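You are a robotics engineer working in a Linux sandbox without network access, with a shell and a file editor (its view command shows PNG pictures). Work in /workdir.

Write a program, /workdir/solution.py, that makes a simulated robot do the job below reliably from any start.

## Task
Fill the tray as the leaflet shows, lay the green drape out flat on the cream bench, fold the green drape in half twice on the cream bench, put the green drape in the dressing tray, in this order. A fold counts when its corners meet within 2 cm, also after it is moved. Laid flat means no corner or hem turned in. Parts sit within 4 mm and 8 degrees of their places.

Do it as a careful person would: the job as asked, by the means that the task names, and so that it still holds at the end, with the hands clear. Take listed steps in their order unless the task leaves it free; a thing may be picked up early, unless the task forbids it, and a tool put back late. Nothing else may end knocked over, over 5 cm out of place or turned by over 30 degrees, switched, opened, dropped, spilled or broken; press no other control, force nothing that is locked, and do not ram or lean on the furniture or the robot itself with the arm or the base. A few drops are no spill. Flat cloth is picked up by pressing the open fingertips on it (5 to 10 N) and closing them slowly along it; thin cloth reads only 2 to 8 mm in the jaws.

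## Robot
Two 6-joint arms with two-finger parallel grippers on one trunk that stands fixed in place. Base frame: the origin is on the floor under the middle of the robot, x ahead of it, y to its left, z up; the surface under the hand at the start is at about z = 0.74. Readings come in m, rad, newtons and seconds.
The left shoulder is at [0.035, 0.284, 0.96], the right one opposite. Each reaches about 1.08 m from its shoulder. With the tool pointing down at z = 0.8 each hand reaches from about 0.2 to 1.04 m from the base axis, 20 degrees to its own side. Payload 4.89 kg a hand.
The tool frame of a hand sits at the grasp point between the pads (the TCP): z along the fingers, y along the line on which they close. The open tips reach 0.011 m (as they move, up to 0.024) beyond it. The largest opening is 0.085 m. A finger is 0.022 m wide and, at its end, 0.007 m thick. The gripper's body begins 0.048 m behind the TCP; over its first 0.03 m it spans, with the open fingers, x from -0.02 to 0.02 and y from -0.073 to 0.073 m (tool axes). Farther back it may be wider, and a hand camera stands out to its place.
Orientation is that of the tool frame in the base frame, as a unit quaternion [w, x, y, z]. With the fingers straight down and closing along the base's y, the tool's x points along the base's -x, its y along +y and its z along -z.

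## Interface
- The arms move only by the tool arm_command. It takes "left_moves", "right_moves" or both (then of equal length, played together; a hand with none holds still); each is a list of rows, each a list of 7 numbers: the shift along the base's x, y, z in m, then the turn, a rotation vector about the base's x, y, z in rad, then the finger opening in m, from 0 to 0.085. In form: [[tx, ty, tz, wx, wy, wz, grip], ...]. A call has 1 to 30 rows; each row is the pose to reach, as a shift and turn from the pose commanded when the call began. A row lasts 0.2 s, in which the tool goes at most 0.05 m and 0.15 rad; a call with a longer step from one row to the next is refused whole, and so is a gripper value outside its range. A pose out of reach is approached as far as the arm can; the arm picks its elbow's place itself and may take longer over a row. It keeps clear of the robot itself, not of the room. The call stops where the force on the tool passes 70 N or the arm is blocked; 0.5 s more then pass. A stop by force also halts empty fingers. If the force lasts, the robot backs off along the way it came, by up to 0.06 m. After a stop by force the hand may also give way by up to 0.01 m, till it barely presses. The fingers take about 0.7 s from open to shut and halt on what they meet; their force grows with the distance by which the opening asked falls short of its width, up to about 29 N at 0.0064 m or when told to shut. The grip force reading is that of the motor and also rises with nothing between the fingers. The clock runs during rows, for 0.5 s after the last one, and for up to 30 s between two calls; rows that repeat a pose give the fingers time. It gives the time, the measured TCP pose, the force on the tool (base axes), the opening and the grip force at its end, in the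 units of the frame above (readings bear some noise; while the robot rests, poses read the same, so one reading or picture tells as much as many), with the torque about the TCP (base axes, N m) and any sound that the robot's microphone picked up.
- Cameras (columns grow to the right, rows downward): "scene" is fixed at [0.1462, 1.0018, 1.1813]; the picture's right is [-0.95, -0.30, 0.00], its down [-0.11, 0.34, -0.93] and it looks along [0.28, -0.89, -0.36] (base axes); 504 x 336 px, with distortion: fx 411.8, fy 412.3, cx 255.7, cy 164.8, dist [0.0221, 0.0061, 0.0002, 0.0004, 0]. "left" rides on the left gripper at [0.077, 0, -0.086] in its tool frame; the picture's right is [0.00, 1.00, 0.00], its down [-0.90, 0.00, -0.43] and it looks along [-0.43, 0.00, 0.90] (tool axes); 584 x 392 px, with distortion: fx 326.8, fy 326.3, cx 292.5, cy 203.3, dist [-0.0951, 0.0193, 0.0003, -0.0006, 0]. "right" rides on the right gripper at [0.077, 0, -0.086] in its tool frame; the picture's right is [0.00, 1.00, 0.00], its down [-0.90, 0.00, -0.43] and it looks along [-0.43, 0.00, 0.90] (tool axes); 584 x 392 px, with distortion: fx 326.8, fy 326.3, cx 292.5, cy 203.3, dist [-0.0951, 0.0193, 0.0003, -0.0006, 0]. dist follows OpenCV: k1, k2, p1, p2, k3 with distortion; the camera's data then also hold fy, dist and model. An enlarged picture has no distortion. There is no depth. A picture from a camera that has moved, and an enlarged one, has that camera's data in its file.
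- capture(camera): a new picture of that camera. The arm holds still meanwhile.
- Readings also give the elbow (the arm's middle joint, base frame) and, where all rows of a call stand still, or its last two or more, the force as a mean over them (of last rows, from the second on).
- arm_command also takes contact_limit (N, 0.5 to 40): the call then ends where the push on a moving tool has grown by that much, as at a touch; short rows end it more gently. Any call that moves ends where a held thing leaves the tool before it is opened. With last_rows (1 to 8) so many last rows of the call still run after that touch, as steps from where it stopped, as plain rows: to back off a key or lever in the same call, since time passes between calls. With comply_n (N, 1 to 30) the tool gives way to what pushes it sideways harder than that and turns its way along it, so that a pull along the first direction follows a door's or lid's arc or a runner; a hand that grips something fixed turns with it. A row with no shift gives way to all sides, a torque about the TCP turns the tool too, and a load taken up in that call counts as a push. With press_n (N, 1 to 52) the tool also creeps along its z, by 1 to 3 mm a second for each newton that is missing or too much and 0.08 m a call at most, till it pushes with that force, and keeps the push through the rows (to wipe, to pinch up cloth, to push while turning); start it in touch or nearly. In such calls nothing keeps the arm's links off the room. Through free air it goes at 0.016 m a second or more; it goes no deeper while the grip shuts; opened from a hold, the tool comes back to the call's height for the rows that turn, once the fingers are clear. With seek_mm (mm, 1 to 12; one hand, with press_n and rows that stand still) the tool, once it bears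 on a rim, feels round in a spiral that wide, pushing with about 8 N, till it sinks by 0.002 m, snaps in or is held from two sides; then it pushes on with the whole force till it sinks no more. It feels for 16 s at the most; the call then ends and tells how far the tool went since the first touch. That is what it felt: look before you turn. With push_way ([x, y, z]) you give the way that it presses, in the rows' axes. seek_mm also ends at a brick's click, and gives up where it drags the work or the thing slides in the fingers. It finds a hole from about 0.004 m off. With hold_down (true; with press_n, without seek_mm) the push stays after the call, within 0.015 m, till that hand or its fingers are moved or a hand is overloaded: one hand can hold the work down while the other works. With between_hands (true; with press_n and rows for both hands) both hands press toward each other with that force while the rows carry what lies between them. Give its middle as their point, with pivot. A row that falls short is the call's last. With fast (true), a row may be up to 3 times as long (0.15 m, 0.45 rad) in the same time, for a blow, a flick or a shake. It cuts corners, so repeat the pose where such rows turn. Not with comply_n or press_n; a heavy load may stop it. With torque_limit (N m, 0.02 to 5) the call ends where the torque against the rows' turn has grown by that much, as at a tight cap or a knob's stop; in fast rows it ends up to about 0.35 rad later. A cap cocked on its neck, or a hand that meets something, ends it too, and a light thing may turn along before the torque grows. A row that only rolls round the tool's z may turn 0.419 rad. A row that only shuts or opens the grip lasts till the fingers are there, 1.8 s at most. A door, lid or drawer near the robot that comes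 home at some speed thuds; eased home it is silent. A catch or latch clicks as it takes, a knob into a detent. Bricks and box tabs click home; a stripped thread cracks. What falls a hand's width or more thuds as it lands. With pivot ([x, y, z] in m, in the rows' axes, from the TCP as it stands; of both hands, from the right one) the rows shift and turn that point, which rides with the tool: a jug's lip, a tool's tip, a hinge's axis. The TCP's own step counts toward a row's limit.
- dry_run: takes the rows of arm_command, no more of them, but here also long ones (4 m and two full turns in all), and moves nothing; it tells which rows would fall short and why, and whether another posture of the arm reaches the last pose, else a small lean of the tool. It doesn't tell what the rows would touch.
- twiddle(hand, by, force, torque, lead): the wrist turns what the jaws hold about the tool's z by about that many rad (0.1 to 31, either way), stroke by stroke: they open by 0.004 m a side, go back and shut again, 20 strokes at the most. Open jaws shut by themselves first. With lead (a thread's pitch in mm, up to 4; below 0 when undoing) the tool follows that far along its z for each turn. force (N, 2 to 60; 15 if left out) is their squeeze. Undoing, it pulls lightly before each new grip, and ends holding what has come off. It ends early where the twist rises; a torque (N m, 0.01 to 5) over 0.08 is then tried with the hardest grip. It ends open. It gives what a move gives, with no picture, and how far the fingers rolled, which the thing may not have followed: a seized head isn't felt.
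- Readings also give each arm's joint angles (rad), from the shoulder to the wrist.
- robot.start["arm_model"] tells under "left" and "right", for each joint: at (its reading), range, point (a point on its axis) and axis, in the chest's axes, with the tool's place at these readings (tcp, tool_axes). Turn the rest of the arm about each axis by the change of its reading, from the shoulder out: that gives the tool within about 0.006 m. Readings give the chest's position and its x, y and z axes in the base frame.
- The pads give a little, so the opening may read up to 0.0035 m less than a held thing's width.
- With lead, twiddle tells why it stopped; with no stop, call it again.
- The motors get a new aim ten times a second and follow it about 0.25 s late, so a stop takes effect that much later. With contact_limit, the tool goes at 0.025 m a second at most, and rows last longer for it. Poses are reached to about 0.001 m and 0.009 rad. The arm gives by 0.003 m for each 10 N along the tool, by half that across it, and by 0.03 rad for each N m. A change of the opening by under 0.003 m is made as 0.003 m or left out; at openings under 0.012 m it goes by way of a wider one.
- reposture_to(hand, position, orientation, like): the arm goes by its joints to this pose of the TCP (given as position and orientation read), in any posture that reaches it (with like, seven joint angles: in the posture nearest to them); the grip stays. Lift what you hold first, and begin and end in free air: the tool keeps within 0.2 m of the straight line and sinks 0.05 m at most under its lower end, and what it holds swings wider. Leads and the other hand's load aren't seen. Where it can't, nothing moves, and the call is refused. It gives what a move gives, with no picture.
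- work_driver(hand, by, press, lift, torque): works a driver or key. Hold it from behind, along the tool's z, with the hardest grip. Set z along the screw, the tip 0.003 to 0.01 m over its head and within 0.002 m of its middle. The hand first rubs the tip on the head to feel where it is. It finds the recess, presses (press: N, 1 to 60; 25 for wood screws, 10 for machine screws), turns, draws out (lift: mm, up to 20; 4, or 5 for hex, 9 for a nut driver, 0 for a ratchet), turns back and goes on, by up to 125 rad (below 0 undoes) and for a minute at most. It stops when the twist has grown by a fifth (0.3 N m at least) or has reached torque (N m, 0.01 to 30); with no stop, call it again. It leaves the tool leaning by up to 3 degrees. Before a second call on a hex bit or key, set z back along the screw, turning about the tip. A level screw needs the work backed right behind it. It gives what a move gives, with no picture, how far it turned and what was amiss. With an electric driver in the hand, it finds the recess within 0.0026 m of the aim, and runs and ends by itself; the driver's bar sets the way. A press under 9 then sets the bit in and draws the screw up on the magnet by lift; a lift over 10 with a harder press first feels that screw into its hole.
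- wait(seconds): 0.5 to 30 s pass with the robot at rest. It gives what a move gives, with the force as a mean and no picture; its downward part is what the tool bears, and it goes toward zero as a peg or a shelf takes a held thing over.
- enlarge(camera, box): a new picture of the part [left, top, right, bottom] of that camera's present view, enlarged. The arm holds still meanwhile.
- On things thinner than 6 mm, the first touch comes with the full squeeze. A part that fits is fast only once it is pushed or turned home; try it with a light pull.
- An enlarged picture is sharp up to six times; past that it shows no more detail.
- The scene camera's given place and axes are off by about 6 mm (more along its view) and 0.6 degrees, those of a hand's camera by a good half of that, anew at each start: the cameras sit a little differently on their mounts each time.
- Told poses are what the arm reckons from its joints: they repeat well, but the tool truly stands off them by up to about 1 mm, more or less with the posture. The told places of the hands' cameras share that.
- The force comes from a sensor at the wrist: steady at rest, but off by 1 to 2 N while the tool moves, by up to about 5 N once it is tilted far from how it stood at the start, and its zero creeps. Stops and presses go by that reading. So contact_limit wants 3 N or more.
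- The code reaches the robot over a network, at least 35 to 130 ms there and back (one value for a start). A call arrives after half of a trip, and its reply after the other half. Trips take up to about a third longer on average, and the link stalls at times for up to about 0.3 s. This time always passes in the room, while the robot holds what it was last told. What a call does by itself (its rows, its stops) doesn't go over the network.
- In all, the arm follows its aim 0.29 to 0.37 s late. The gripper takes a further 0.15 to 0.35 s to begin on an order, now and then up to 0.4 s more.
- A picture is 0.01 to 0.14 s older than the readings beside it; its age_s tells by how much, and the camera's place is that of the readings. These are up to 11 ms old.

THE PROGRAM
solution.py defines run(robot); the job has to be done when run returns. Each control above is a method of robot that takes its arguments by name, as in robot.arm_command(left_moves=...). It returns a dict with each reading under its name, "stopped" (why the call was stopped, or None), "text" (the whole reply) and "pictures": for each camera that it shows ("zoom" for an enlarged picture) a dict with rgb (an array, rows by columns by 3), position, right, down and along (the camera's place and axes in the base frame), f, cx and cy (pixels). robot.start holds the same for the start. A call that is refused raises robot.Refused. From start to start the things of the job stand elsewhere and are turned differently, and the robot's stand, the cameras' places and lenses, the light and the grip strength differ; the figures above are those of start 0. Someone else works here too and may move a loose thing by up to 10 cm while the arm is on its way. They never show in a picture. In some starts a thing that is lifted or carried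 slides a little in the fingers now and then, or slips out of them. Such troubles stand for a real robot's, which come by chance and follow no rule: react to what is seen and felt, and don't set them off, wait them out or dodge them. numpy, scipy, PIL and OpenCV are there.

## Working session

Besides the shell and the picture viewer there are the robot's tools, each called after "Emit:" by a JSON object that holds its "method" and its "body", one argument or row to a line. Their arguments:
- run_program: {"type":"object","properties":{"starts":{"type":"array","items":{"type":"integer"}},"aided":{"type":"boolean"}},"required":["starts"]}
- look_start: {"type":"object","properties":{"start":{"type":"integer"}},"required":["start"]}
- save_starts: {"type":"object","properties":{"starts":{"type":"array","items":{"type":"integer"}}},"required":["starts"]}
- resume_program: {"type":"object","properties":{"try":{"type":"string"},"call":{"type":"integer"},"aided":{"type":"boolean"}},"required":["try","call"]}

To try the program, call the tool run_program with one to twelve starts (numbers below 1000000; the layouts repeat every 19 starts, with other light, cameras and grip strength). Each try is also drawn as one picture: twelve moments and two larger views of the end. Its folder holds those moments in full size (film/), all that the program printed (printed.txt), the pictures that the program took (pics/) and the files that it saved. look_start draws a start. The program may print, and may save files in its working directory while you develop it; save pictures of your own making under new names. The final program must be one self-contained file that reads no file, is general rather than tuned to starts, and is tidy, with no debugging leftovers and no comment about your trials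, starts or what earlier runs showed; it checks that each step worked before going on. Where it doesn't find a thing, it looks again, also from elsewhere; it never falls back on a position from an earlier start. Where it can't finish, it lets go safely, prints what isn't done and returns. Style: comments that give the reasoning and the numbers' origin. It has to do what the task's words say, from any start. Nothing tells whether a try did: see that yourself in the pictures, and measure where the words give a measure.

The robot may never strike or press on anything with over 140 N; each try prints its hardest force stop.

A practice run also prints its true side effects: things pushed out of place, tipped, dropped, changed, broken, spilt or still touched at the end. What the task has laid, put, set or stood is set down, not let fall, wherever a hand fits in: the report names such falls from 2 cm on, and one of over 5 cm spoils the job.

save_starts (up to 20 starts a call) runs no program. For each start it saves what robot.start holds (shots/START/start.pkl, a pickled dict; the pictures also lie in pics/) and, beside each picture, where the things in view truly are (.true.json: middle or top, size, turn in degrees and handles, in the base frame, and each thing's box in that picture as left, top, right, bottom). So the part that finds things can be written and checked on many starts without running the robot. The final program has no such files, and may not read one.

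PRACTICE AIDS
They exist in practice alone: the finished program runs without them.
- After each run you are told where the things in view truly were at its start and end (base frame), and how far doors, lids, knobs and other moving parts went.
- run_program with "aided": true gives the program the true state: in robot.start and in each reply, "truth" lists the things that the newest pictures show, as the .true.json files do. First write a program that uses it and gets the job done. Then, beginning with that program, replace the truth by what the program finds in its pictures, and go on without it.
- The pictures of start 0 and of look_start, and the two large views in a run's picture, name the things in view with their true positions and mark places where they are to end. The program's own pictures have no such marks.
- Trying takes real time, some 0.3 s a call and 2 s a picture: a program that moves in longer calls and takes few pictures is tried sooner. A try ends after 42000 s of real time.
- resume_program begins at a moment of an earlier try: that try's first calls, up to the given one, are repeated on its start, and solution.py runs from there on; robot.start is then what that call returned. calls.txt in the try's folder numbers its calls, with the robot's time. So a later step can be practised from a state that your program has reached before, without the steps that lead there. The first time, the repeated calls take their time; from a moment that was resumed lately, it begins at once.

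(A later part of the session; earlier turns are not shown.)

```bash
cd /workdir && cat src/50_drape.py
```

```text
# ---------------------------------------------------------------- handling the drape

HOLDS_CLOTH = 0.0012        # one layer reads about 0.0025 in the jaws, none reads 0
ROUNDS = 16
ONE_LAYER, TWO_LAYERS, FOUR_LAYERS = (0.0017, 0.014), (0.003, 0.009), (0.0045, 0.016)
PRESS = {'press_n': 8, 'push_way': [0, 0, -1]}


class Draper:
    """Spreads, folds and packs the drape.

    The cloth keeps a crease where it is bent right back, and it slides badly. So it is always
    lifted clear and then drawn on, trailing on the side on which it leaves the fingers."""

    def __init__(self, bench):
        self.bench, self.arms = bench, bench.arms
        self.misses = 0         # pinches that failed since the last good one
        self.stage = 'heap'     # then 'kite', then 'open'
        self.doubled = 0        # rounds in which it has not come open
        self.let_go_at = None   # where the right hand last left a corner

    # -- looking

    def outline(self, picture):
        front, y = self.bench.front, self.bench.tray.middle[1]
        # The bench ends 0.835 left of the tray's middle; the scrubs beyond it are greenish too.
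        z = BENCH + {'halved': 0.004, 'quartered': 0.006, 'packed': 0.01}.get(self.stage, 0.002)
        return Outline(Patch(picture, (front - 0.08, y - 0.25), (front + 0.7, y + 0.87), z, 0.001))

    def view(self):
        """The drape's whole outline, seen from above by the nearer hand."""
        self.arms.rise(HANDS, HOVER)
        hand, other, y = ('right', 'left', 0.06) if self.stage == 'packed' else ('left', 'right', 0.4)
        self.bench.park(other)
        eye = self.bench.eyes[hand]
        place = np.array([self.bench.front + 0.05, self.bench.tray.middle[1] + y])
        if self.stage == 'packed':
            place[0] += 0.1
        for shift in ((0, 0), (0.05, 0), (-0.06, 0), (0.1, -0.2), (0.1, 0.15)):
            picture = eye.look_from(place + shift, 1.3)
            if not eye.bench_tint.any():
                eye.learn_cast(picture)
            try:
                outline = self.outline(picture)
            except Snag:
                continue
            if outline.whole:
                return outline
            place[1] = (outline.points[:, 1].min() + outline.points[:, 1].max()) / 2
        raise Snag('the drape is not to be seen whole')

    def learn_left_camera(self):
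        """Seen from one point at several yaws, the drape must come out at the same place."""
        eye, middle, sightings = self.bench.eyes['left'], self.view().middle, []
        for yaw in (45, -30, -105):
            picture = eye.look_from(middle - [0.05, 0], 1.26, yaw, pitch=-20)
            outline = self.outline(picture)
            if outline.whole:
                sightings.append((picture, [0], outline.middle[None]))
        if len(sightings) < 2 or np.ptp([s[2] for s in sightings], axis=0).max() > 0.025:
            raise Snag('the views of the drape disagree')
        eye.learn_mount(sightings, np.zeros((1, 2)), CLOTH)

    def still_there(self, hand, outline, xy):
        """Whether the hand, hovering over that place, sees the border where it was."""
        patch = self.bench.eyes[hand].look().around(xy, 0.08, CLOTH, 0.001)
        green = is_green(patch).astype(np.uint8)
        from_border = sum(cv2.distanceTransform(m, cv2.DIST_L2, 3) for m in (green, 1 - green))
        where = patch.index(outline.points[distance(outline.points, outline.at(outline.nearest(xy))) < 0.03])
        seen = patch.seen[where]
        return seen.sum() < 5 or np.median(from_border[where][seen]) * patch.pixel < 0.016

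    # -- taking hold

    def level_ground(self, xy):
        """Whether a fingertip there stands on the bench, or on the tray's free floor."""
        tray = self.bench.tray
        inside = tray.gap(xy) < -0.02 and xy[1] > tray.middle[1] + 0.02
        return xy[0] > self.bench.front + 0.002 and (tray.gap(xy) > 0.013 or inside)

    def pinch_pose(self, hand, xy, yaw, pitch=0):
        """Fingertips on the cloth at xy, or None if out of reach.

        Both tips must bear, so the hand may only pitch; past 35 degrees its camera would touch."""
        tips = xy + np.outer([-0.03, 0, 0.03], toward(yaw + 90))
        if not all(map(self.level_ground, tips)):
            return None
        for p in sorted(range(-35, 36), key=lambda p: abs(p - pitch)):
            target = by_tips(pose(xy, BENCH, yaw, p * toward(yaw)))
            if p * np.sign(pitch) >= abs(pitch) and reachable(hand, changed(target, rise=0.05), 0.004):
                return target
        return None

    def approach(self, targets, opening):
        return {hand: [changed(p, rise=0.11, grip=opening), changed(p, rise=0.05, grip=opening),
                       changed(p, rise=0.01, grip=opening)] for hand, p in targets.items()}

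    def possible(self, targets):
        return (all(p is not None for p in targets.values())
                and self.arms.can(self.approach(targets, 0.05)))

    def touch_down(self, outline, targets, opening):
        """Set the open fingertips on the cloth, both bearing."""
        paths = self.approach(targets, opening)
        self.arms.move({hand: path[:2] for hand, path in paths.items()})
        if not all(self.still_there(hand, outline, fingertips(p)[:2]) for hand, p in targets.items()):
            raise Snag('the drape has moved')
        free = {hand: self.arms.load(hand) for hand in targets}
        self.arms.move({hand: path[2:] for hand, path in paths.items()}, step=0.02, contact_limit=12)
        self.level(free, opening)

    def level(self, free, opening):
        """Press, and roll each hand till its wrist feels both fingertips bear."""
        roll = dict.fromkeys(free, 0)
        for rows in (5, 2, 2, 2, 2, 2):
            self.arms.move({hand: [self.arms.aim[hand]] * rows for hand in free}, **PRESS)
            rolled, bearing = {}, True
            for hand in free:
                p, (force, torque) = self.arms.aim[hand], self.arms.load(hand) - free[hand]
                torque -= np.cross(attitude(p).apply([0, 0, TIP]), force * [1, 1, 0])
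                lever = torque[:2] @ toward(p[YAW]) / max(force[2], 1)
                if force[2] < 4:
                    bearing = False
                elif abs(lever) > 0.2 * opening:
                    side = np.sign(lever)       # the finger that bears; halve the step on overshoot
                    size = abs(roll[hand]) or 1
                    roll[hand] = side * size * (0.5 if side * roll[hand] < 0 else 1)
                    tip = [0, side * (opening / 2 + 0.003), TIP]
                    rolled[hand] = [changed(tilted_about(p, roll[hand] * toward(p[YAW] + 90), tip),
                                            rise=0.0005)]
            if rolled:
                self.arms.move(rolled)
            elif bearing:
                return

    def check_grip(self, hands, readings, opening):
        if all(readings[0] <= self.arms.width(hand) < readings[1] for hand in hands):
            self.misses, self.stage = 0, 'heap'     # which it will be, should it slip on the way
            return
        self.misses += 1
        self.arms.grip(hands, opening, rows=8, **PRESS)     # irons the ridge out again
        self.release(hands, opening)
        raise Snag('the pinch did not take the cloth')

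    def pinch(self, outline, targets, opening=0.046, readings=ONE_LAYER):
        """Press the open fingertips on the cloth and close them slowly along it."""
        # How a ridge buckles depends on the opening, so it is varied after a miss.
        opening += (0, 0.004, -0.004)[self.misses % 3]
        self.touch_down(outline, targets, opening)
        self.arms.grip(targets, 0, rows=12, **PRESS)
        self.arms.grip(targets, 0)
        self.check_grip(targets, readings, opening)

    def release(self, hands, opening=0.05):
        self.arms.grip(hands, opening, rows=3)
        self.arms.move({hand: [changed(self.arms.aim[hand], rise=0.07)] for hand in hands})

    # -- laying down

    def carry(self, paths, step=0.03):
        """Move the fingertips, with the cloth in them, through these poses."""
        self.arms.move({h: [tips_at(h, p) for p in paths[h]] for h in paths}, step, HOLDS_CLOTH)

    def held(self, hand):
        tips = fingertips(self.arms.aim[hand])
        return changed(self.arms.aim[hand], tips, tips[2])

    def hang(self, right_xy, drop, slack=0, twists=None):
        """Lift the cloth clear and turn the two hands to stand side by side, the right one there.

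        Each wrist turns with the line between the hands, or by its own twist.
        Gives the fingertip poses."""
        start = {hand: self.held(hand) for hand in HANDS}
        line = start['left'][:2] - start['right'][:2]
        span, turn = np.linalg.norm(line) - slack, 90 - heading(line)
        twists = twists or dict.fromkeys(HANDS, turn)
        first, last = start['right'][:2] + line / 2, np.add(right_xy, [0, span / 2])
        low, high = BENCH + min(drop + 0.04, 0.24), BENCH + drop + 0.04
        paths = {hand: [] for hand in HANDS}
        for t in np.linspace(0, 1, 2 + int(abs(turn) / 25)):
            for hand, side in zip(HANDS, (0.5, -0.5)):
                xy = first + (last - first) * t + side * span * turned(unit(line), turn * t)
                paths[hand].append(pose(xy, low + (high - low) * min(1, 1.5 * t),
                                        start[hand][YAW] + twists[hand] * t,
                                        turned(start[hand][TILT], twists[hand] * t)))
        self.carry(paths, step=0.035)
        return {hand: path[-1] for hand, path in paths.items()}

    def pull_taut(self, hung):
        """The left hand draws away till it feels the pull, or a whole hem's length is reached."""
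        left, most = self.arms.aim['left'], SIDE - 0.035 - hung['left'][1] + hung['right'][1]
        if most > 0:
            self.arms.go('left', changed(left, left[:2] + [0, most]), step=0.005, contact_limit=3,
                         hold=HOLDS_CLOTH)
            hung['left'][1] += self.arms.aim['left'][1] - left[1] - 0.005

    def follow(self, hung, profile):
        """Both hands go through these (x, shift along y, z) side by side."""
        self.carry({hand: [changed(p, (x, p[1] + y), z) for x, y, z in profile]
                    for hand, p in hung.items()})

    def draw_on(self, hung, end, height, aside=0):
        """Draw the hanging cloth up over the bench's front edge, which smooths it, and let go."""
        front = self.bench.front
        self.follow(hung, [(front - 0.025, 0, BENCH + 0.06), (front + 0.04, 0, BENCH + 0.04),
                           (end - 0.03, aside, BENCH + 0.03), (end, aside, BENCH + height)])
        self.release(HANDS)

    def lane(self):
        """Where the right hand starts and ends a full length: beside the tray, within its reach."""
        front, y = self.bench.front, self.bench.tray.middle[1] + 0.265
        roomy = reachable('right', pose((front + 0.41, y + 0.03), BENCH + 0.06, tilt=(20, 11)))
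        return np.array([front - 0.025, y + 0.03 * roomy]), front + 0.39 + 0.02 * roomy

    # -- spreading

    def lay_kite(self, outline):
        """Hung by one corner, the drape falls into a kite with the opposite corner at its tip."""
        corners = [c.index for c in ranked(outline, outline.corners())]
        for i in corners[self.misses // 2:] + list(range(0, len(outline.points), 25)):
            inward = heading(outline.inward(i))
            # It will trail toward -122 degrees; the wrist must have room to turn with it.
            turn = (-122 - inward + 210) % 360 - 210
            for yaw in (inward, wrapped(inward + 180)):
                target = self.pinch_pose('left', outline.at(i) + 0.033 * outline.inward(i), yaw)
                if -150 < min(yaw, yaw + turn) <= max(yaw, yaw + turn) < 125 \
                        and self.possible({'left': target}):
                    self.pinch(outline, {'left': target}, opening=0.044)
                    return self.trail(yaw + turn)
        raise Snag('the drape cannot be taken anywhere')

    def trail(self, yaw):
        """Lay what hangs from the left hand along the bench, its tip toward the tray.

        The hand comes down at a flat angle at first, or the tip would roll under."""
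        start = self.held('left')
        foot = np.array([self.bench.front + 0.06, self.bench.tray.middle[1] + 0.185])
        hang = pose(foot, BENCH + 0.54, yaw)
        self.carry({'left': [changed(start, rise=0.25), hang, hang, hang]}, step=0.04)
        self.carry({'left': [pose(foot + along * toward(58), BENCH + z, yaw) for along, z in (
            (0.26, 0.45), (0.37, 0.37), (0.69, 0.06), (0.72, 0.012))]}, step=0.035)
        self.release(['left'])
        self.stage = 'kite'

    def holds(self, outline, right, left):
        """Ways to pinch the border at two of its points: the poses, and each wrist's later turn."""
        def hold(hand, i, inset, twist, ends, pitch=0, reach=20):
            """`ends` is the heading that the way into the cloth is to have once it is laid."""
            inward = outline.inward(i, reach)
            turn = (ends - heading(inward) + 90) % 360 - 90
            yaw = ends + twist - turn
            return self.pinch_pose(hand, outline.at(i) + inset * inward, yaw, pitch), turn

        if self.stage == 'kite':
            # So close together the hands only fit askew, with wrists and cameras outward.
            ways = [(hold('right', right, 0.033, 0, 135, pitch), hold('left', left, 0.03, -225, 180, pitch))
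                    for pitch in (12, 24, 34)]
        else:
            # Along the hem, the fingers leave the least cloth standing over them; else across the corner.
            rights = [hold('right', right + 16, 0.014, -180, 180, reach=12),
                      hold('right', right, 0.033, 0, 135), hold('right', right, 0.033, -180, 135)]
            lefts = [hold('left', left - 16, 0.014, -180, 180, reach=12), hold('left', left, 0.033, -180, 225)]
            crooked = outline.area < 0.8 * SIDE ** 2
            ways = [(r, l) for r in rights[crooked:] + rights[:1] for l in lefts[crooked:] + lefts[:1]]
        for (right, right_turn), (left, left_turn) in ways:
            yield {'right': right, 'left': left}, {'right': right_turn, 'left': left_turn}

    def pairs(self, outline):
        """Pairs of border points, for the right and the left hand, by which to hang the drape."""
        corners = outline.corners()

        def corner_near(i):
            close = [c.index for c in corners if distance(c.xy, outline.at(i)) < 0.045]
            return min(close, key=lambda k: distance(outline.at(k), outline.at(i)), default=i)

        def along(start, sense, span):
            steps = start + sense * np.arange(len(outline.points))
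            return steps[np.argmax(distance(outline.at(steps), outline.at(start)) > span)]

        if self.stage == 'kite':
            tip = corner_near(int(np.argmin(outline.points @ toward(58))))
            return [(tip, along(tip, 1, span)) for span in (0.19, 0.16, 0.22)]
        known = corner_near(outline.nearest(self.let_go_at + 0.033 * toward(-45)))
        side = [c.index for c in corners if is_square(c) and 0.22 < distance(c.xy, outline.at(known)) < 0.42
                and -40 < heading(outline.at(known) - c.xy) < 50]
        side.sort(key=lambda i: (known - i) % len(outline.points))
        return [(i, known) for i in side + [corner_near(int(np.argmin(outline.points @ toward(45))))]
                if distance(outline.at(i), outline.at(known)) > 0.22]

    def lay_by_two(self, outline):
        """Hang the drape from both hands and lay it out. False if there is no such hold.

        The hem under the right hand then hangs free and comes to lie on the right, so that the
        next round can take both of its corners."""
        for right, left in self.pairs(outline):
            for targets, twists in self.holds(outline, right, left):
                if self.possible(targets):
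                    drop, aside = (0.46, 0.05) if self.stage == 'kite' else (SIDE, 0)
                    self.pinch(outline, targets)
                    begin, end = self.lane()
                    hung = self.hang(begin + [0, aside], drop, 0.025, twists)
                    self.pull_taut(hung)
                    self.draw_on(hung, end, 0.011, -aside)
                    self.stage, self.let_go_at = 'open', np.array([end, begin[1]])
                    return True
        return False

    def spread(self, outline):
        """One round toward a flat drape."""
        # Corners that still leave it doubled after three rounds were no true ones.
        doubled = self.stage == 'open' and outline.area < 0.8 * SIDE ** 2
        self.doubled = self.doubled + 1 if doubled else 0
        if (self.stage not in ('kite', 'open') or self.doubled > 3 or self.misses > 3
                or not self.lay_by_two(outline)):
            self.stage = 'heap'
            self.lay_kite(outline)

    def put_down(self):
        """After a mishap: lay whatever is still held on the bench, and open the hands."""
        holding = [h for h in HANDS if self.arms.aim[h][GRIP] < 0.001 < self.arms.width(h)]
        if holding:
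            shift = [self.bench.front + 0.22 - np.mean([self.arms.aim[h][0] for h in holding]), 0]
            self.arms.rise(HANDS, BENCH + 0.5)
            for hand in set(HANDS) - set(holding):
                self.bench.park(hand)
            over = {h: changed(self.arms.aim[h], self.arms.aim[h][:2] + shift) for h in holding}
            self.arms.move({h: [p, changed(p, z=BENCH + 0.08)] for h, p in over.items()})
            self.release(holding)

    # -- folding

    def fold_across(self, outline):
        """Lifted by its middle line, the drape hangs in two equal halves."""
        near_right, far_right, far_left, near_left = outline.box()
        right, left = (near_right + far_right) / 2, (near_left + far_left) / 2
        across = unit(left - right)
        # The far half comes to lie underneath, on the outside of the bend: it needs a bit more.
        shift = 0.002 * turned(across, 90)
        targets = {'left': self.pinch_pose('left', left + shift - 0.017 * across, heading(across) - 180),
                   'right': self.pinch_pose('right', right + shift + 0.017 * across, heading(across))}
        if not self.possible(targets):
            return self.spread(outline)
        self.pinch(outline, targets)
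        self.draw_on(self.hang(self.lane()[0], SIDE / 2), self.bench.front + 0.215, 0.011)
        self.stage = 'halved'

    def fold_along(self, outline):
        """The same with the short middle line; the hands lean apart to fit one behind the other."""
        near_right, far_right, far_left, near_left = outline.box()
        near, far = (near_right + near_left) / 2, (far_right + far_left) / 2
        along = unit(unit(far - near) + turned(unit(near_left - near_right), -90))
        near = near + 0.004 * turned(along, 90)     # here the right half ends underneath
        far = near + along * distance(near, far)
        ways = ({'left': self.pinch_pose('left', far - 0.012 * along, heading(along), -pitch),
                 'right': self.pinch_pose('right', near + 0.016 * along, heading(along), pitch)}
                for pitch in (12, 20, 28))
        targets = next(filter(self.possible, ways), None)
        if targets is None:
            return self.spread(outline)
        self.pinch(outline, targets, 0.048, TWO_LAYERS)
        self.draw_on(self.hang(self.lane()[0], SIDE / 2), self.bench.front + 0.22, 0.014)
        self.stage = 'quartered'

    def scoop(self, outline):
        """Take the folded drape by its far edge.

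        A pinch on top would leave the lowest of four layers behind. So one finger presses on
        the packet and stays there, while the other sweeps the folded edge in against it."""
        _, far_right, far_left, _ = outline.box()
        across, opening, depth, thickness = unit(far_left - far_right), 0.05, 0.033, 0.005
        outward = turned(across, -90)
        ends = {'left': (far_left - 0.032 * across, heading(across) - 180),
                'right': (far_right + 0.022 * across, heading(across))}

        def roll(width):
            """The roll that keeps the outer finger down on the bench."""
            return np.degrees(np.arcsin(thickness / (max(width, 0.016) + 0.007)))

        self.touch_down(outline, {
            hand: by_tips(pose(xy + (opening / 2 - depth) * outward, BENCH + 0.004, yaw,
                               -roll(opening) * outward))
            for hand, (xy, yaw) in ends.items()}, opening)
        paths = {}
        for hand, side in zip(HANDS, (-1, 1)):
            start, paths[hand] = self.arms.aim[hand], []
            for width in [*np.linspace(opening, 0, 14)[1:], 0]:
                p = changed(start, start[:2] - outward * (opening - max(width, 0.006)) / 2, grip=width)
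                paths[hand].append(tilted_about(p, (roll(opening) - roll(width)) * outward,
                                                [0, side * (width / 2 + 0.003), TIP]))
        self.arms.move(paths, **PRESS)
        self.arms.grip(HANDS, 0)
        self.check_grip(HANDS, FOUR_LAYERS, opening)

    def pack(self, outline):
        self.scoop(outline)
        span = distance(*[self.held(hand)[:2] for hand in HANDS])
        rim, y = self.bench.tray.at(DRAPE_PLACE) - [TRAY_HALF[0], 0]
        hung = self.hang((rim - 0.02, y - span / 2), SIDE / 2)
        # The hands swing round the tray's front rim, against which the packet leans.
        arc = [(rim, TRAY_TOP) + 0.14 * toward(angle) for angle in (110, 80, 55, 35, 15)]
        arc += [(rim + 0.175, TRAY_TOP + 0.013), (rim + 0.205, TRAY_FLOOR + 0.014)]
        self.follow(hung, [(x, 0, z) for x, z in arc])
        self.release(HANDS, 0.06)
        self.stage = 'packed'

    # -- the whole

    def work(self):
        """Look, judge the last step by the outline, and go on; or else spread the drape anew."""
        for _ in range(ROUNDS):
            try:
                outline = self.view()
                if self.stage == 'packed' and outline.is_box((0.18, 0.215), (0.18, 0.225), 0.016):
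                    return
                elif self.stage == 'quartered' and outline.is_box((0.183, 0.208), (0.183, 0.211), 0.011):
                    self.pack(outline)
                elif self.stage == 'halved' and outline.is_box((0.183, 0.204), (0.372, 0.41), 0.013):
                    self.fold_along(outline)
                elif outline.is_box((0.378, 0.41), (0.368, 0.41), 0.0115):
                    self.fold_across(outline)
                else:
                    self.spread(outline)
            except Snag as snag:
                print('Trying again:', snag)
                self.put_down()
        raise GiveUp
```

Emit:
{"method": "run_program", "body": {
  "starts": [65,66,67,68,69,70,72,81,82,83],
  "aided": true
}}

```text
start 65: the program ran to its end; ended at 882 s after 469 calls; force stops 0; side effects: none; picture: runs/031_start65/film.png
truly, at the start (base frame, m): steel gallipot middle [0.563, 0.042, 0.76], turned 68.0 degrees; steel gallipot middle [0.539, -0.19, 0.76], turned 112.0 degrees; small iodine vial middle [0.552, -0.042, 0.779], turned -107.0 degrees; small spirit vial middle [0.534, -0.306, 0.779], turned 164.0 degrees; capped suture tube middle [0.499, -0.391, 0.778], turned -130.0 degrees; green drape middle [0.751, 0.179, 0.759], its own corners [[0.721, 0.19, 0.741], [0.663, 0.083, 0.741], [0.805, 0.194, 0.741], [0.801, 0.321, 0.741]], 26% lying open; cream bench top [0.823, 0.021, 0.74], turned -90.0 degrees; dressing tray top [0.723, -0.164, 0.744], turned -90.0 degrees; dressing tray middle [0.723, -0.224, 0.751], turned -90.0 degrees; leaflet middle [0.986, -0.192, 0.873], turned -94.0 degrees
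truly, at the end (base frame, m): steel gallipot middle [0.714, -0.336, 0.764], turned 8.0 degrees; steel gallipot middle [0.635, -0.336, 0.764], turned 112.0 degrees; small iodine vial middle [0.805, -0.33, 0.783], turned -107.0 degrees; small spirit vial middle [0.805, -0.39, 0.783], turned 135.0 degrees; capped suture tube middle [0.676, -0.397, 0.782], turned -130.0 degrees; green drape middle [0.738, 0.227, 0.75], its own corners [[0.525, 0.305, 0.741], [0.651, 0.252, 0.751], [0.895, 0.05, 0.747], [0.622, 0.267, 0.782]], 28% lying open; cream bench top [0.823, 0.021, 0.74], turned -90.0 degrees; dressing tray top [0.723, -0.164, 0.744], turned -90.0 degrees; leaflet middle [0.986, -0.192, 0.873], turned -94.0 degrees; dressing tray middle [0.723, -0.224, 0.751], turned -90.0 degrees
CRASH GiveUp()

start 66: the program ran to its end; ended at 860 s after 447 calls; force stops 0; side effects: none; picture: runs/031_start66/film.png
truly, at the start (base frame, m): steel gallipot middle [0.55, 0.109, 0.76], turned 178.0 degrees; steel gallipot middle [0.506, -0.066, 0.76], turned -47.0 degrees; small iodine vial middle [0.53, -0.286, 0.779], turned -87.0 degrees; small spirit vial middle [0.524, -0.367, 0.779], turned -137.0 degrees; capped suture tube middle [0.471, -0.181, 0.778], turned 142.0 degrees; green drape middle [0.792, 0.314, 0.759], its own corners [[0.761, 0.328, 0.741], [0.665, 0.262, 0.741], [0.854, 0.296, 0.742], [0.937, 0.405, 0.749]], 25% lying open; cream bench top [0.823, 0.071, 0.74], turned -90.0 degrees; dressing tray top [0.723, -0.114, 0.744], turned -90.0 degrees; dressing tray middle [0.723, -0.174, 0.751], turned -90.0 degrees
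truly, at the end (base frame, m): steel gallipot middle [0.636, -0.287, 0.764], turned -154.0 degrees; steel gallipot middle [0.715, -0.287, 0.764], turned -47.0 degrees; small iodine vial middle [0.805, -0.279, 0.783], turned -117.0 degrees; small spirit vial middle [0.804, -0.34, 0.783], turned -136.0 degrees; capped suture tube middle [0.674, -0.345, 0.782], turned 142.0 degrees; green drape middle [0.573, 0.29, 0.742], its own corners [[0.503, 0.094, 0.743], [0.496, 0.476, 0.743], [0.467, 0.48, 0.745], [0.462, 0.111, 0.741]], 52% lying open; cream bench top [0.823, 0.071, 0.74], turned -90.0 degrees; dressing tray top [0.723, -0.114, 0.744], turned -90.0 degrees; dressing tray middle [0.723, -0.174, 0.751], turned -90.0 degrees
CRASH GiveUp()

start 67: the program ran to its end; ended at 710 s after 386 calls; force stops 0; side effects: none; picture: runs/031_start67/film.png
truly, at the start (base frame, m): steel gallipot middle [0.632, 0.044, 0.76], turned 167.0 degrees; steel gallipot middle [0.551, -0.04, 0.76], turned 41.0 degrees; small iodine vial middle [0.591, -0.208, 0.779], turned 27.0 degrees; small spirit vial middle [0.542, -0.281, 0.779], turned 98.0 degrees; capped suture tube middle [0.633, -0.485, 0.778], turned -138.0 degrees; green drape middle [0.728, 0.221, 0.759], its own corners [[0.693, 0.229, 0.741], [0.605, 0.156, 0.741], [0.788, 0.227, 0.741], [0.855, 0.33, 0.741]], 25% lying open; cream bench top [0.873, 0.021, 0.74], turned -90.0 degrees; dressing tray top [0.773, -0.164, 0.744], turned -90.0 degrees; dressing tray middle [0.773, -0.224, 0.751], turned -90.0 degrees
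truly, at the end (base frame, m): steel gallipot middle [0.684, -0.337, 0.764], turned 172.0 degrees; steel gallipot middle [0.764, -0.337, 0.764], turned 41.0 degrees; small iodine vial middle [0.855, -0.331, 0.783], turned 27.0 degrees; small spirit vial middle [0.854, -0.39, 0.783], turned 98.0 degrees; capped suture tube middle [0.726, -0.396, 0.782], turned -169.0 degrees; green drape middle [0.764, -0.166, 0.747], its own corners [[0.668, -0.26, 0.747], [0.673, -0.258, 0.745], [0.677, -0.26, 0.749], [0.67, -0.259, 0.748]], 26% lying open; cream bench top [0.873, 0.021, 0.74], turned -90.0 degrees; dressing tray top [0.773, -0.164, 0.744], turned -90.0 degrees

start 68: the program ran to its end; ended at 887 s after 462 calls; force stops 0; side effects: none; picture: runs/031_start68/film.png
truly, at the start (base frame, m): steel gallipot middle [0.431, -0.102, 0.76], turned 106.0 degrees; steel gallipot middle [0.43, -0.22, 0.76], turned -153.0 degrees; small iodine vial middle [0.491, -0.577, 0.779], turned 115.0 degrees; small spirit vial middle [0.488, 0.016, 0.779], turned 5.0 degrees; capped suture tube middle [0.44, -0.325, 0.778], turned 85.0 degrees; green drape middle [0.611, 0.233, 0.762], its own corners [[0.576, 0.243, 0.741], [0.536, 0.129, 0.741], [0.673, 0.24, 0.741], [0.669, 0.36, 0.746]], 25% lying open; cream bench top [0.723, -0.079, 0.74], turned -90.0 degrees; dressing tray top [0.623, -0.264, 0.744], turned -90.0 degrees; dressing tray middle [0.623, -0.324, 0.751], turned -90.0 degrees
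truly, at the end (base frame, m): steel gallipot middle [0.614, -0.435, 0.764], turned 106.0 degrees; steel gallipot middle [0.533, -0.435, 0.764], turned -153.0 degrees; small iodine vial middle [0.705, -0.428, 0.783], turned 55.0 degrees; small spirit vial middle [0.705, -0.489, 0.783], turned 9.0 degrees; capped suture tube middle [0.574, -0.495, 0.782], turned 81.0 degrees; green drape middle [0.588, 0.125, 0.742], its own corners [[0.797, 0.294, 0.748], [0.418, 0.336, 0.744], [0.383, -0.058, 0.741], [0.772, -0.076, 0.741]], 94% lying open; cream bench top [0.723, -0.079, 0.74], turned -90.0 degrees; dressing tray top [0.623, -0.264, 0.744], turned -90.0 degrees; leaflet middle [0.919, -0.354, 0.873], turned -94.0 degrees; dressing tray middle [0.623, -0.324, 0.751], turned -90.0 degrees
CRASH GiveUp()

start 69: the program ran to its end; ended at 925 s after 462 calls; force stops 0; side effects: none; picture: runs/031_start69/film.png
truly, at the start (base frame, m): steel gallipot middle [0.572, 0.138, 0.76], turned -59.0 degrees; steel gallipot middle [0.498, -0.043, 0.76], turned -148.0 degrees; small iodine vial middle [0.508, -0.358, 0.779], turned -26.0 degrees; small spirit vial middle [0.541, -0.259, 0.779], turned 47.0 degrees; capped suture tube middle [0.535, -0.203, 0.778], turned 141.0 degrees; green drape middle [0.768, 0.276, 0.759], its own corners [[0.731, 0.294, 0.741], [0.702, 0.167, 0.741], [0.809, 0.306, 0.741], [0.783, 0.422, 0.743]], 25% lying open; cream bench top [0.823, 0.021, 0.74], turned -90.0 degrees; dressing tray top [0.723, -0.164, 0.744], turned -90.0 degrees; dressing tray middle [0.723, -0.224, 0.751], turned -90.0 degrees
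truly, at the end (base frame, m): steel gallipot middle [0.713, -0.336, 0.764], turned -59.0 degrees; steel gallipot middle [0.634, -0.336, 0.764], turned -148.0 degrees; small iodine vial middle [0.805, -0.329, 0.783], turned -26.0 degrees; capped suture tube middle [0.675, -0.396, 0.782], turned 141.0 degrees; green drape middle [0.714, 0.188, 0.744], its own corners [[0.544, 0.107, 0.749], [0.507, 0.352, 0.749], [0.802, 0.347, 0.745], [0.86, 0.008, 0.753]], 75% lying open; cream bench top [0.823, 0.021, 0.74], turned -90.0 degrees; dressing tray top [0.723, -0.164, 0.744], turned -90.0 degrees; leaflet middle [1.066, -0.229, 0.873], turned -90.0 degrees; dressing tray middle [0.723, -0.224, 0.751], turned -90.0 degrees
CRASH GiveUp()

start 70: the program ran to its end; ended at 775 s after 432 calls; force stops 0; side effects: none; picture: runs/031_start70/film.png
truly, at the start (base frame, m): steel gallipot middle [0.589, 0.136, 0.76], turned -71.0 degrees; steel gallipot middle [0.524, -0.213, 0.76], turned -111.0 degrees; small iodine vial middle [0.541, -0.072, 0.779], turned 180.0 degrees; small spirit vial middle [0.606, -0.467, 0.779], turned 3.0 degrees; capped suture tube middle [0.52, -0.414, 0.778], turned 144.0 degrees; green drape middle [0.741, 0.296, 0.759], its own corners [[0.703, 0.31, 0.741], [0.649, 0.202, 0.741], [0.809, 0.31, 0.741], [0.792, 0.441, 0.741]], 25% lying open; cream bench top [0.823, 0.021, 0.74], turned -90.0 degrees; dressing tray top [0.723, -0.164, 0.744], turned -90.0 degrees; dressing tray middle [0.723, -0.224, 0.751], turned -90.0 degrees
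truly, at the end (base frame, m): steel gallipot middle [0.714, -0.335, 0.764], turned -71.0 degrees; small iodine vial middle [0.805, -0.328, 0.783], turned 180.0 degrees; small spirit vial middle [0.805, -0.389, 0.783], turned -60.0 degrees; green drape middle [0.579, 0.253, 0.743], its own corners [[0.463, 0.07, 0.741], [0.506, 0.459, 0.741], [0.5, 0.441, 0.744], [0.486, 0.067, 0.751]], 50% lying open
CRASH GiveUp()

start 72: the program ran to its end; ended at 865 s after 437 calls; force stops 0; side effects: none; picture: runs/031_start72/film.png
truly, at the start (base frame, m): steel gallipot middle [0.661, 0.134, 0.76], turned 99.0 degrees; steel gallipot middle [0.571, 0.036, 0.76], turned -15.0 degrees; small iodine vial middle [0.643, -0.364, 0.779], turned -12.0 degrees; small spirit vial middle [0.548, -0.232, 0.779], turned -40.0 degrees; capped suture tube middle [0.521, -0.031, 0.778], turned -88.0 degrees; green drape middle [0.714, 0.385, 0.759], its own corners [[0.682, 0.391, 0.741], [0.645, 0.272, 0.741], [0.753, 0.401, 0.741], [0.783, 0.532, 0.75]], 25% lying open; cream bench top [0.873, 0.121, 0.74], turned -90.0 degrees; dressing tray top [0.773, -0.064, 0.744], turned -90.0 degrees; dressing tray middle [0.773, -0.124, 0.751], turned -90.0 degrees; leaflet middle [1.086, -0.16, 0.873], turned -93.0 degrees
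truly, at the end (base frame, m): steel gallipot middle [0.764, -0.236, 0.764], turned 39.0 degrees; steel gallipot middle [0.685, -0.235, 0.764], turned -15.0 degrees; small iodine vial middle [0.854, -0.228, 0.783], turned -80.0 degrees; small spirit vial middle [0.854, -0.289, 0.783], turned -40.0 degrees; capped suture tube middle [0.726, -0.297, 0.782], turned -88.0 degrees; green drape middle [0.816, 0.5, 0.753], its own corners [[0.866, 0.483, 0.741], [0.669, 0.349, 0.743], [0.814, 0.499, 0.741], [0.971, 0.689, 0.742]], 40% lying open; cream bench top [0.873, 0.121, 0.74], turned -90.0 degrees; dressing tray top [0.773, -0.064, 0.744], turned -90.0 degrees; folded teal scrub top middle [0.728, 0.956, 0.769], turned -89.0 degrees; folded teal scrub top middle [0.724, 0.946, 0.749], turned -91.0 degrees; dressing tray middle [0.773, -0.124, 0.751], turned -90.0 degrees
CRASH GiveUp()

start 81: the program ran to its end; ended at 891 s after 423 calls; force stops 0; side effects: none; picture: runs/031_start81/film.png
truly, at the start (base frame, m): steel gallipot middle [0.686, 0.055, 0.76], turned 71.0 degrees; steel gallipot middle [0.778, 0.013, 0.76], turned -133.0 degrees; small iodine vial middle [0.606, -0.401, 0.779], turned -44.0 degrees; small spirit vial middle [0.585, -0.138, 0.779], turned 14.0 degrees; capped suture tube middle [0.58, -0.229, 0.778], turned -174.0 degrees; green drape middle [0.86, 0.192, 0.759], its own corners [[0.828, 0.191, 0.741], [0.78, 0.088, 0.741], [0.897, 0.2, 0.741], [0.898, 0.336, 0.741]], 24% lying open; cream bench top [0.923, -0.029, 0.74], turned -90.0 degrees; dressing tray top [0.823, -0.214, 0.744], turned -90.0 degrees; dressing tray middle [0.823, -0.274, 0.751], turned -90.0 degrees
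truly, at the end (base frame, m): steel gallipot middle [0.815, -0.387, 0.764], turned 71.0 degrees; steel gallipot middle [0.734, -0.387, 0.764], turned -132.0 degrees; small iodine vial middle [0.905, -0.38, 0.783], turned -44.0 degrees; small spirit vial middle [0.906, -0.439, 0.783], turned -16.0 degrees; capped suture tube middle [0.775, -0.446, 0.782], turned -174.0 degrees; green drape middle [0.803, 0.147, 0.742], its own corners [[0.626, 0.356, 0.741], [0.614, -0.039, 0.741], [0.939, -0.034, 0.741], [0.933, 0.335, 0.742]], 87% lying open; cream bench top [0.923, -0.029, 0.74], turned -90.0 degrees; dressing tray top [0.823, -0.214, 0.744], turned -90.0 degrees; leaflet middle [1.144, -0.288, 0.873], turned -83.0 degrees; dressing tray middle [0.823, -0.274, 0.751], turned -90.0 degrees
CRASH GiveUp()

start 82: the program ran to its end; ended at 811 s after 437 calls; force stops 0; side effects: none; picture: runs/031_start82/film.png
truly, at the start (base frame, m): steel gallipot middle [0.425, 0.161, 0.76], turned -1.0 degrees; steel gallipot middle [0.411, -0.149, 0.76], turned 3.0 degrees; small iodine vial middle [0.563, -0.436, 0.779], turned -26.0 degrees; small spirit vial middle [0.545, 0.09, 0.779], turned 99.0 degrees; capped suture tube middle [0.42, -0.409, 0.778], turned 87.0 degrees; green drape middle [0.671, 0.283, 0.76], its own corners [[0.646, 0.302, 0.741], [0.572, 0.205, 0.741], [0.724, 0.28, 0.741], [0.749, 0.397, 0.741]], 23% lying open; cream bench top [0.723, 0.071, 0.74], turned -90.0 degrees; dressing tray top [0.623, -0.114, 0.744], turned -90.0 degrees; dressing tray middle [0.623, -0.174, 0.751], turned -90.0 degrees; leaflet middle [0.943, -0.166, 0.873], turned -96.0 degrees
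truly, at the end (base frame, m): steel gallipot middle [0.534, -0.286, 0.764], turned 0.0 degrees; steel gallipot middle [0.615, -0.286, 0.764], turned 2.0 degrees; small iodine vial middle [0.704, -0.278, 0.783], turned -82.0 degrees; small spirit vial middle [0.705, -0.339, 0.783], turned 42.0 degrees; capped suture tube middle [0.575, -0.346, 0.782], turned 87.0 degrees; green drape middle [0.586, 0.227, 0.754], its own corners [[0.385, 0.243, 0.741], [0.421, 0.267, 0.752], [0.693, 0.099, 0.741], [0.697, 0.096, 0.77]], 29% lying open; cream bench top [0.723, 0.071, 0.74], turned -90.0 degrees; dressing tray top [0.623, -0.114, 0.744], turned -90.0 degrees; leaflet middle [0.943, -0.166, 0.873], turned -96.0 degrees; dressing tray middle [0.623, -0.174, 0.751], turned -90.0 degrees
CRASH GiveUp()

start 83: the program ran to its end; ended at 867 s after 477 calls; force stops 0; side effects: none; picture: runs/031_start83/film.png
truly, at the start (base frame, m): steel gallipot middle [0.612, 0.103, 0.76], turned -48.0 degrees; steel gallipot middle [0.642, 0.018, 0.76], turned -84.0 degrees; small iodine vial middle [0.625, -0.15, 0.779], turned -102.0 degrees; small spirit vial middle [0.6, -0.312, 0.779], turned -147.0 degrees; capped suture tube middle [0.594, -0.23, 0.778], turned 150.0 degrees; green drape middle [0.828, 0.314, 0.758], its own corners [[0.8, 0.34, 0.741], [0.72, 0.244, 0.741], [0.877, 0.313, 0.741], [0.908, 0.449, 0.741]], 26% lying open; cream bench top [0.923, 0.071, 0.74], turned -90.0 degrees; dressing tray top [0.823, -0.114, 0.744], turned -90.0 degrees; dressing tray middle [0.823, -0.174, 0.751], turned -90.0 degrees
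truly, at the end (base frame, m): steel gallipot middle [0.735, -0.287, 0.764], turned -48.0 degrees; steel gallipot middle [0.814, -0.286, 0.764], turned -54.0 degrees; small iodine vial middle [0.905, -0.279, 0.783], turned -132.0 degrees; small spirit vial middle [0.904, -0.339, 0.783], turned 153.0 degrees; capped suture tube middle [0.775, -0.346, 0.782], turned 150.0 degrees; green drape middle [0.786, 0.262, 0.742], its own corners [[0.982, 0.068, 0.741], [0.605, 0.077, 0.761], [0.597, 0.463, 0.741], [0.978, 0.448, 0.747]], 96% lying open; cream bench top [0.923, 0.071, 0.74], turned -90.0 degrees; dressing tray middle [0.823, -0.174, 0.751], turned -90.0 degrees; leaflet middle [1.084, -0.264, 0.873], turned -89.0 degrees
CRASH GiveUp()
```

```bash
cd /workdir; cp solution.py dev/sol_031.py; for s in 65 66 67 68 69; do echo == $s; grep -E "VIEW|>>|STOP|SHORT|pinch" runs/031_start$s/log.txt | grep -v "^.*press" | sed -e "s/'//g" -e 's/, /,/g' -e 's/\[0.0,0.0\]//g' -e 's/\[-0.0,-0.0\]//g' -e 's/\[0.0,-0.0\]//g' -e 's/\[-0.0,0.0\]//g' | cut -c1-140 | awk '/pinch (heap|kite|open|halved|quartered)/{match($0,/left: \([0-9.-]+/);l=substr($0,RSTART+7,RLENGTH-7);match($0,/right: \([0-9.-]+/);r=RSTART?substr($0,RSTART+8,RLENGTH-8):"";printf("   p(%s %s)",l,r);next} /VIEW/{sub(/^\[[0-9]+ [0-9]+s\] VIEW/,"");printf("\n%s",$0);next}{sub(/^\[[0-9]+ [0-9]+s\]/,"");printf(" %s",substr($0,1,50))}'; echo; done
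```

```text
== 65

 1 heap area 0.24 sides [234,194,223,178] flaw 54 (open,0.26,dist,[84,121,127,153,180,275])
 2 heap area 0.25 sides [235,195,226,180] flaw 54 (open,0.26,dist,[84,121,127,153,180,275])   p(2.4 )
 3 kite area 0.40 sides [208,517,208,517] flaw 151 (open,0.42,dist,[117,250,281,296,351,521])   p(3.2 2.4)
 4 open area 0.34 sides [200,311,141,459] flaw 63 (open,0.36,dist,[110,179,221,260,320,479])   p(2.4 )
 5 kite area 0.36 sides [153,515,156,435] flaw 51 (open,0.36,dist,[62,203,246,262,306,507])   p(3.6 2.4)
 6 open area 0.82 sides [384,326,377,364] flaw 77 (open,0.82,dist,[283,284,365,369,390,530])   p(6.4 2.4)
 7 open area 0.98 sides [389,373,387,391] flaw 6 (open,0.98,dist,[387,390,391,395,549,555])   p(2.7 2.7)
 8 halved area 0.51 sides [205,383,186,396] flaw 14 (open,0.52,dist,[17,36,380,394,396,410])   p(1.6 )  >> Trying again: the pinch did not take the cloth
 9 heap area 0.50 sides [205,390,187,389] flaw 18 (open,0.51,dist,[17,40,364,380,388,404])   p(6.4 )
 10 kite area 0.34 sides [196,357,121,391] flaw 41 (open,0.36,dist,[30,35,279,297,302,322])   p(2.4 3.2)
 11 open area 0.34 sides [154,326,147,381] flaw 26 (open,0.35,dist,[55,116,223,247,340,362])   p(4.0 4.0)
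 12 open area 0.48 sides [213,370,183,388] flaw 36 (open,0.48,dist,[30,79,320,327,393,402])   p(2.7 )
 13 kite area 0.34 sides [198,324,172,355] flaw 69 (open,0.36,dist,[35,36,245,261,279,293])   p(3.2 3.2)
 14 open area 0.34 sides [144,348,142,375] flaw 24 (open,0.36,dist,[22,54,299,299,303,307])   p(2.4 )
 15 kite area 0.34 sides [200,385,62,386] flaw 26 (open,0.36,dist,[74,82,201,237,257,305])   p(7.2 3.6)
 16 open area 0.27 sides [193,189,266,234] flaw 62 (open,0.28,dist,[56,131,175,185,190,231])   p(2.7 )
 17 kite area 0.32 sides [158,514,113,409] flaw 43 (open,0.33,dist,[86,202,224,283,286,469])   p(3.6 2.7)
== 66
  STOP stopped in row 6 (right hand): the held thin  >> Trying again: the load slipped out of the fing
 1 heap area 0.25 sides [297,176,270,187] flaw 72 (open,0.25,dist,[98,116,137,192,192,307])
 2 heap area 0.25 sides [305,172,265,187] flaw 74 (open,0.25,dist,[98,116,137,192,192,307])   p(2.9 )
 3 kite area 0.39 sides [172,191,376,545] flaw 72 (open,0.4,dist,[111,236,271,326,346,521])   p(1.9 3.2)
 4 open area 0.59 sides [401,281,418,266] flaw 95 (open,0.58,dist,[147,225,246,290,378,459])   p(4.0 3.2)
 5 open area 0.90 sides [361,364,358,395] flaw 26 (open,0.89,dist,[349,367,375,397,521,531])   p(2.4 4.0)
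 6 open area 0.97 sides [393,355,391,403] flaw 17 (open,0.95,dist,[326,388,390,397,508,550])   p(3.2 4.8)
 7 open area 1.00 sides [392,379,395,395] flaw 6 (open,0.99,dist,[389,390,391,396,549,557])   p(2.4 2.4)
 8 halved area 0.52 sides [207,386,191,403] flaw 13 (open,0.51,dist,[10,32,386,396,397,407])   p(2.9 )
 9 kite area 0.32 sides [166,355,169,321] flaw 43 (open,0.33,dist,[26,41,256,266,274,281])   p(3.2 2.9)
 10 open area 0.33 sides [162,320,132,381] flaw 16 (open,0.33,dist,[32,35,194,222,229,256])   p(2.9 )
 11 kite area 0.34 sides [223,406,141,235] flaw 97 (open,0.34,dist,[96,115,213,259,291,352])   p(9.1 2.9)
 12 open area 0.49 sides [398,238,345,231] flaw 79 (open,0.47,dist,[165,187,294,308,324,395])   p(2.9 1.3)  >> Trying again: the pinch did not take the cloth
 13 open area 0.47 sides [424,221,335,251] flaw 115 (open,0.46,dist,[171,191,283,304,326,395])   p(6.4 1.9)
 14 open area 0.73 sides [388,269,362,361] flaw 51 (open,0.73,dist,[255,334,354,369,408,508])   p(2.9 2.4)
 15 open area 0.95 sides [387,360,381,395] flaw 17 (open,0.94,dist,[335,373,385,391,503,544])   p(4.5 2.9)
 16 open area 0.99 sides [394,382,383,391] flaw 9 (open,0.97,dist,[375,385,387,394,543,545])   p(2.9 2.4)
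 17 halved area 0.54 sides [212,388,208,395] flaw 8 (open,0.54,dist,[28,32,389,392,393,397])   p(1.6 )  >> Trying again: the pinch did not take the cloth
== 67
  >> Trying again: the fingers missed the first gal
 1 heap area 0.24 sides [223,230,212,169] flaw 47 (open,0.25,dist,[95,114,122,190,196,304])
 2 heap area 0.24 sides [224,230,212,169] flaw 47 (open,0.25,dist,[95,114,122,190,196,304])   p(2.4 )
 3 kite area 0.46 sides [208,289,246,509] flaw 52 (open,0.48,dist,[96,253,291,340,355,496])   p(0.0 2.4)  >> Trying again: the pinch did not take the cloth
 4 kite area 0.46 sides [214,283,254,509] flaw 62 (open,0.49,dist,[101,248,291,342,352,494])   p(2.0 3.2)
 5 open area 0.70 sides [384,347,384,347] flaw 90 (open,0.7,dist,[256,276,294,298,333,491])   p(2.7 2.4)
 6 open area 0.87 sides [370,342,358,384] flaw 20 (open,0.88,dist,[332,373,377,397,506,539])   p(2.4 2.4)
 7 open area 0.76 sides [382,288,386,315] flaw 13 (open,0.77,dist,[215,245,389,397,445,466])   p(2.0 2.4)
 8 open area 0.94 sides [382,369,376,386] flaw 9 (open,0.95,dist,[378,381,386,395,540,548])   p(7.7 2.4)
 9 open area 0.96 sides [385,367,392,390] flaw 7 (open,0.97,dist,[375,387,391,395,543,551])   p(2.7 2.7)
 10 open area 0.97 sides [387,375,389,387] flaw 9 (open,0.99,dist,[384,386,391,396,545,555])   p(2.4 2.4)
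 11 halved area 0.49 sides [196,382,191,390] flaw 7 (open,0.51,dist,[4,5,394,394,396,396])   p(3.6 2.4)  >> Trying again: the pinch did not take the cloth
 12 halved area 0.48 sides [195,373,189,387] flaw 9 (open,0.5,dist,[3,7,388,388,393,393])   p(3.6 6.0)
 13 quartered area 0.25 sides [195,187,197,198] flaw 6 (open,0.26,dist,[3,5,7,8,11,12])   p(11.2 8.0)
 14 packed area 0.26 sides [202,192,197,201] flaw 4 (open,0.26,dist,[2,4,5,6,7,9])
== 68
  STOP stopped in row 5 (right hand): the held thin  >> Trying again: the load slipped out of the fing
 1 heap area 0.24 sides [237,188,221,195] flaw 75 (open,0.25,dist,[97,120,120,149,176,266])
 2 heap area 0.24 sides [237,188,220,196] flaw 75 (open,0.25,dist,[97,120,120,149,176,266])   p(1.6 )  >> Trying again: the pinch did not take the cloth
 3 heap area 0.24 sides [235,194,220,201] flaw 75 (open,0.25,dist,[96,120,120,150,177,267])   p(9.6 )
 4 kite area 0.47 sides [239,524,239,524] flaw 148 (open,0.46,dist,[158,241,287,293,369,508])   p(4.0 2.0)
 5 open area 0.36 sides [158,377,161,415] flaw 53 (open,0.36,dist,[78,103,169,251,324,420])   p(2.4 )
 6 kite area 0.45 sides [223,489,205,407] flaw 126 (open,0.45,dist,[130,146,272,282,374,516])   p(6.8 0.0)  >> Trying again: the pinch did not take the cloth
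 7 kite area 0.45 sides [230,475,201,399] flaw 129 (open,0.45,dist,[139,140,274,276,369,505])   p(6.4 2.0)
 8 open area 0.40 sides [403,210,389,201] flaw 66 (open,0.39,dist,[116,135,244,315,331,425])   p(2.4 3.2)
 9 open area 0.75 sides [191,392,410,396] flaw 32 (open,0.74,dist,[200,369,376,389,461,470])   p(2.8 )
 10 kite area 0.35 sides [145,544,241,327] flaw 72 (open,0.36,dist,[29,215,228,305,316,530])   p(2.8 2.8)
 11 open area 0.35 sides [419,150,343,190] flaw 115 (open,0.34,dist,[88,121,166,306,317,439])   p(2.8 4.4)
 12 open area 0.56 sides [392,339,392,339] flaw 148 (open,0.56,dist,[138,184,278,368,371,423])   p(4.4 2.4)
 13 open area 0.78 sides [411,395,310,357] flaw 87 (open,0.76,dist,[180,238,289,338,356,418])   p(0.4 3.2)  >> Trying again: the pinch did not take the cloth
 14 open area 0.78 sides [398,375,329,362] flaw 93 (open,0.76,dist,[193,231,282,323,358,424])   p(2.4 )
 15 kite area 0.55 sides [218,475,193,505] flaw 77 (open,0.54,dist,[87,208,237,282,321,519])   p(2.8 2.8)
 16 open area 0.75 sides [370,325,379,350] flaw 114 (open,0.74,dist,[253,262,265,333,368,516])   p(2.8 3.2)
 17 open area 0.93 sides [371,358,381,391] flaw 16 (open,0.91,dist,[360,363,379,395,523,535])   p(3.2 2.4)
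== 69

 1 heap area 0.23 sides [175,231,184,222] flaw 53 (open,0.25,dist,[78,118,130,138,175,267])
 2 heap area 0.24 sides [176,235,185,224] flaw 54 (open,0.25,dist,[78,118,130,138,175,267])   p(2.5 )
 3 kite area 0.25 sides [137,372,132,425] flaw 68 (open,0.27,dist,[76,97,168,278,333,429])   p(3.6 3.2)
 4 open area 0.37 sides [290,330,290,330] flaw 118 (open,0.38,dist,[147,152,238,246,297,301])   p(2.5 )
 5 kite area 0.45 sides [224,511,224,511] flaw 153 (open,0.46,dist,[55,222,261,310,319,526])  STOP stopped in row 5 (right hand): the held thin   p(4.4 3.6)
 6 open area 0.33 sides [223,188,178,364] flaw 41 (open,0.33,dist,[43,78,98,316,325,366])   p(2.9 )
 7 kite area 0.24 sides [129,279,137,313] flaw 44 (open,0.25,dist,[39,86,162,175,248,258])   p(6.8 )
 8 kite area 0.31 sides [176,389,179,364] flaw 91 (open,0.33,dist,[109,152,185,231,233,380])   p(2.9 2.5)
 9 open area 0.68 sides [30,562,439,331] flaw 192 (open,0.69,dist,[283,291,304,382,420,469])   p(3.6 3.2)
 10 open area 0.75 sides [391,316,343,308] flaw 33 (open,0.77,dist,[240,309,369,392,429,503])   p(2.9 1.5)  >> Trying again: the pinch did not take the cloth
 11 open area 0.74 sides [380,310,351,300] flaw 29 (open,0.74,dist,[235,299,371,380,428,489])   p(2.9 2.1)
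 12 open area 0.90 sides [353,363,378,388] flaw 14 (open,0.91,dist,[349,367,378,395,509,543])   p(4.4 3.6)
 13 open area 0.88 sides [390,345,383,351] flaw 17 (open,0.89,dist,[332,345,360,391,493,516])   p(2.5 2.9)
 14 open area 0.97 sides [390,372,385,389] flaw 10 (open,0.97,dist,[379,385,385,391,539,549])   p(2.9 4.4)
 15 halved area 0.49 sides [191,385,190,397] flaw 12 (open,0.51,dist,[12,23,376,384,396,404])   p(7.2 4.4)
 16 quartered area 0.26 sides [199,193,193,213] flaw 17 (open,0.28,dist,[7,22,26,28,29,30])   p(2.1 )
 17 kite area 0.49 sides [244,75,456,552] flaw 70 (open,0.51,dist,[55,277,313,331,332,492])   p(4.0 3.2)
```

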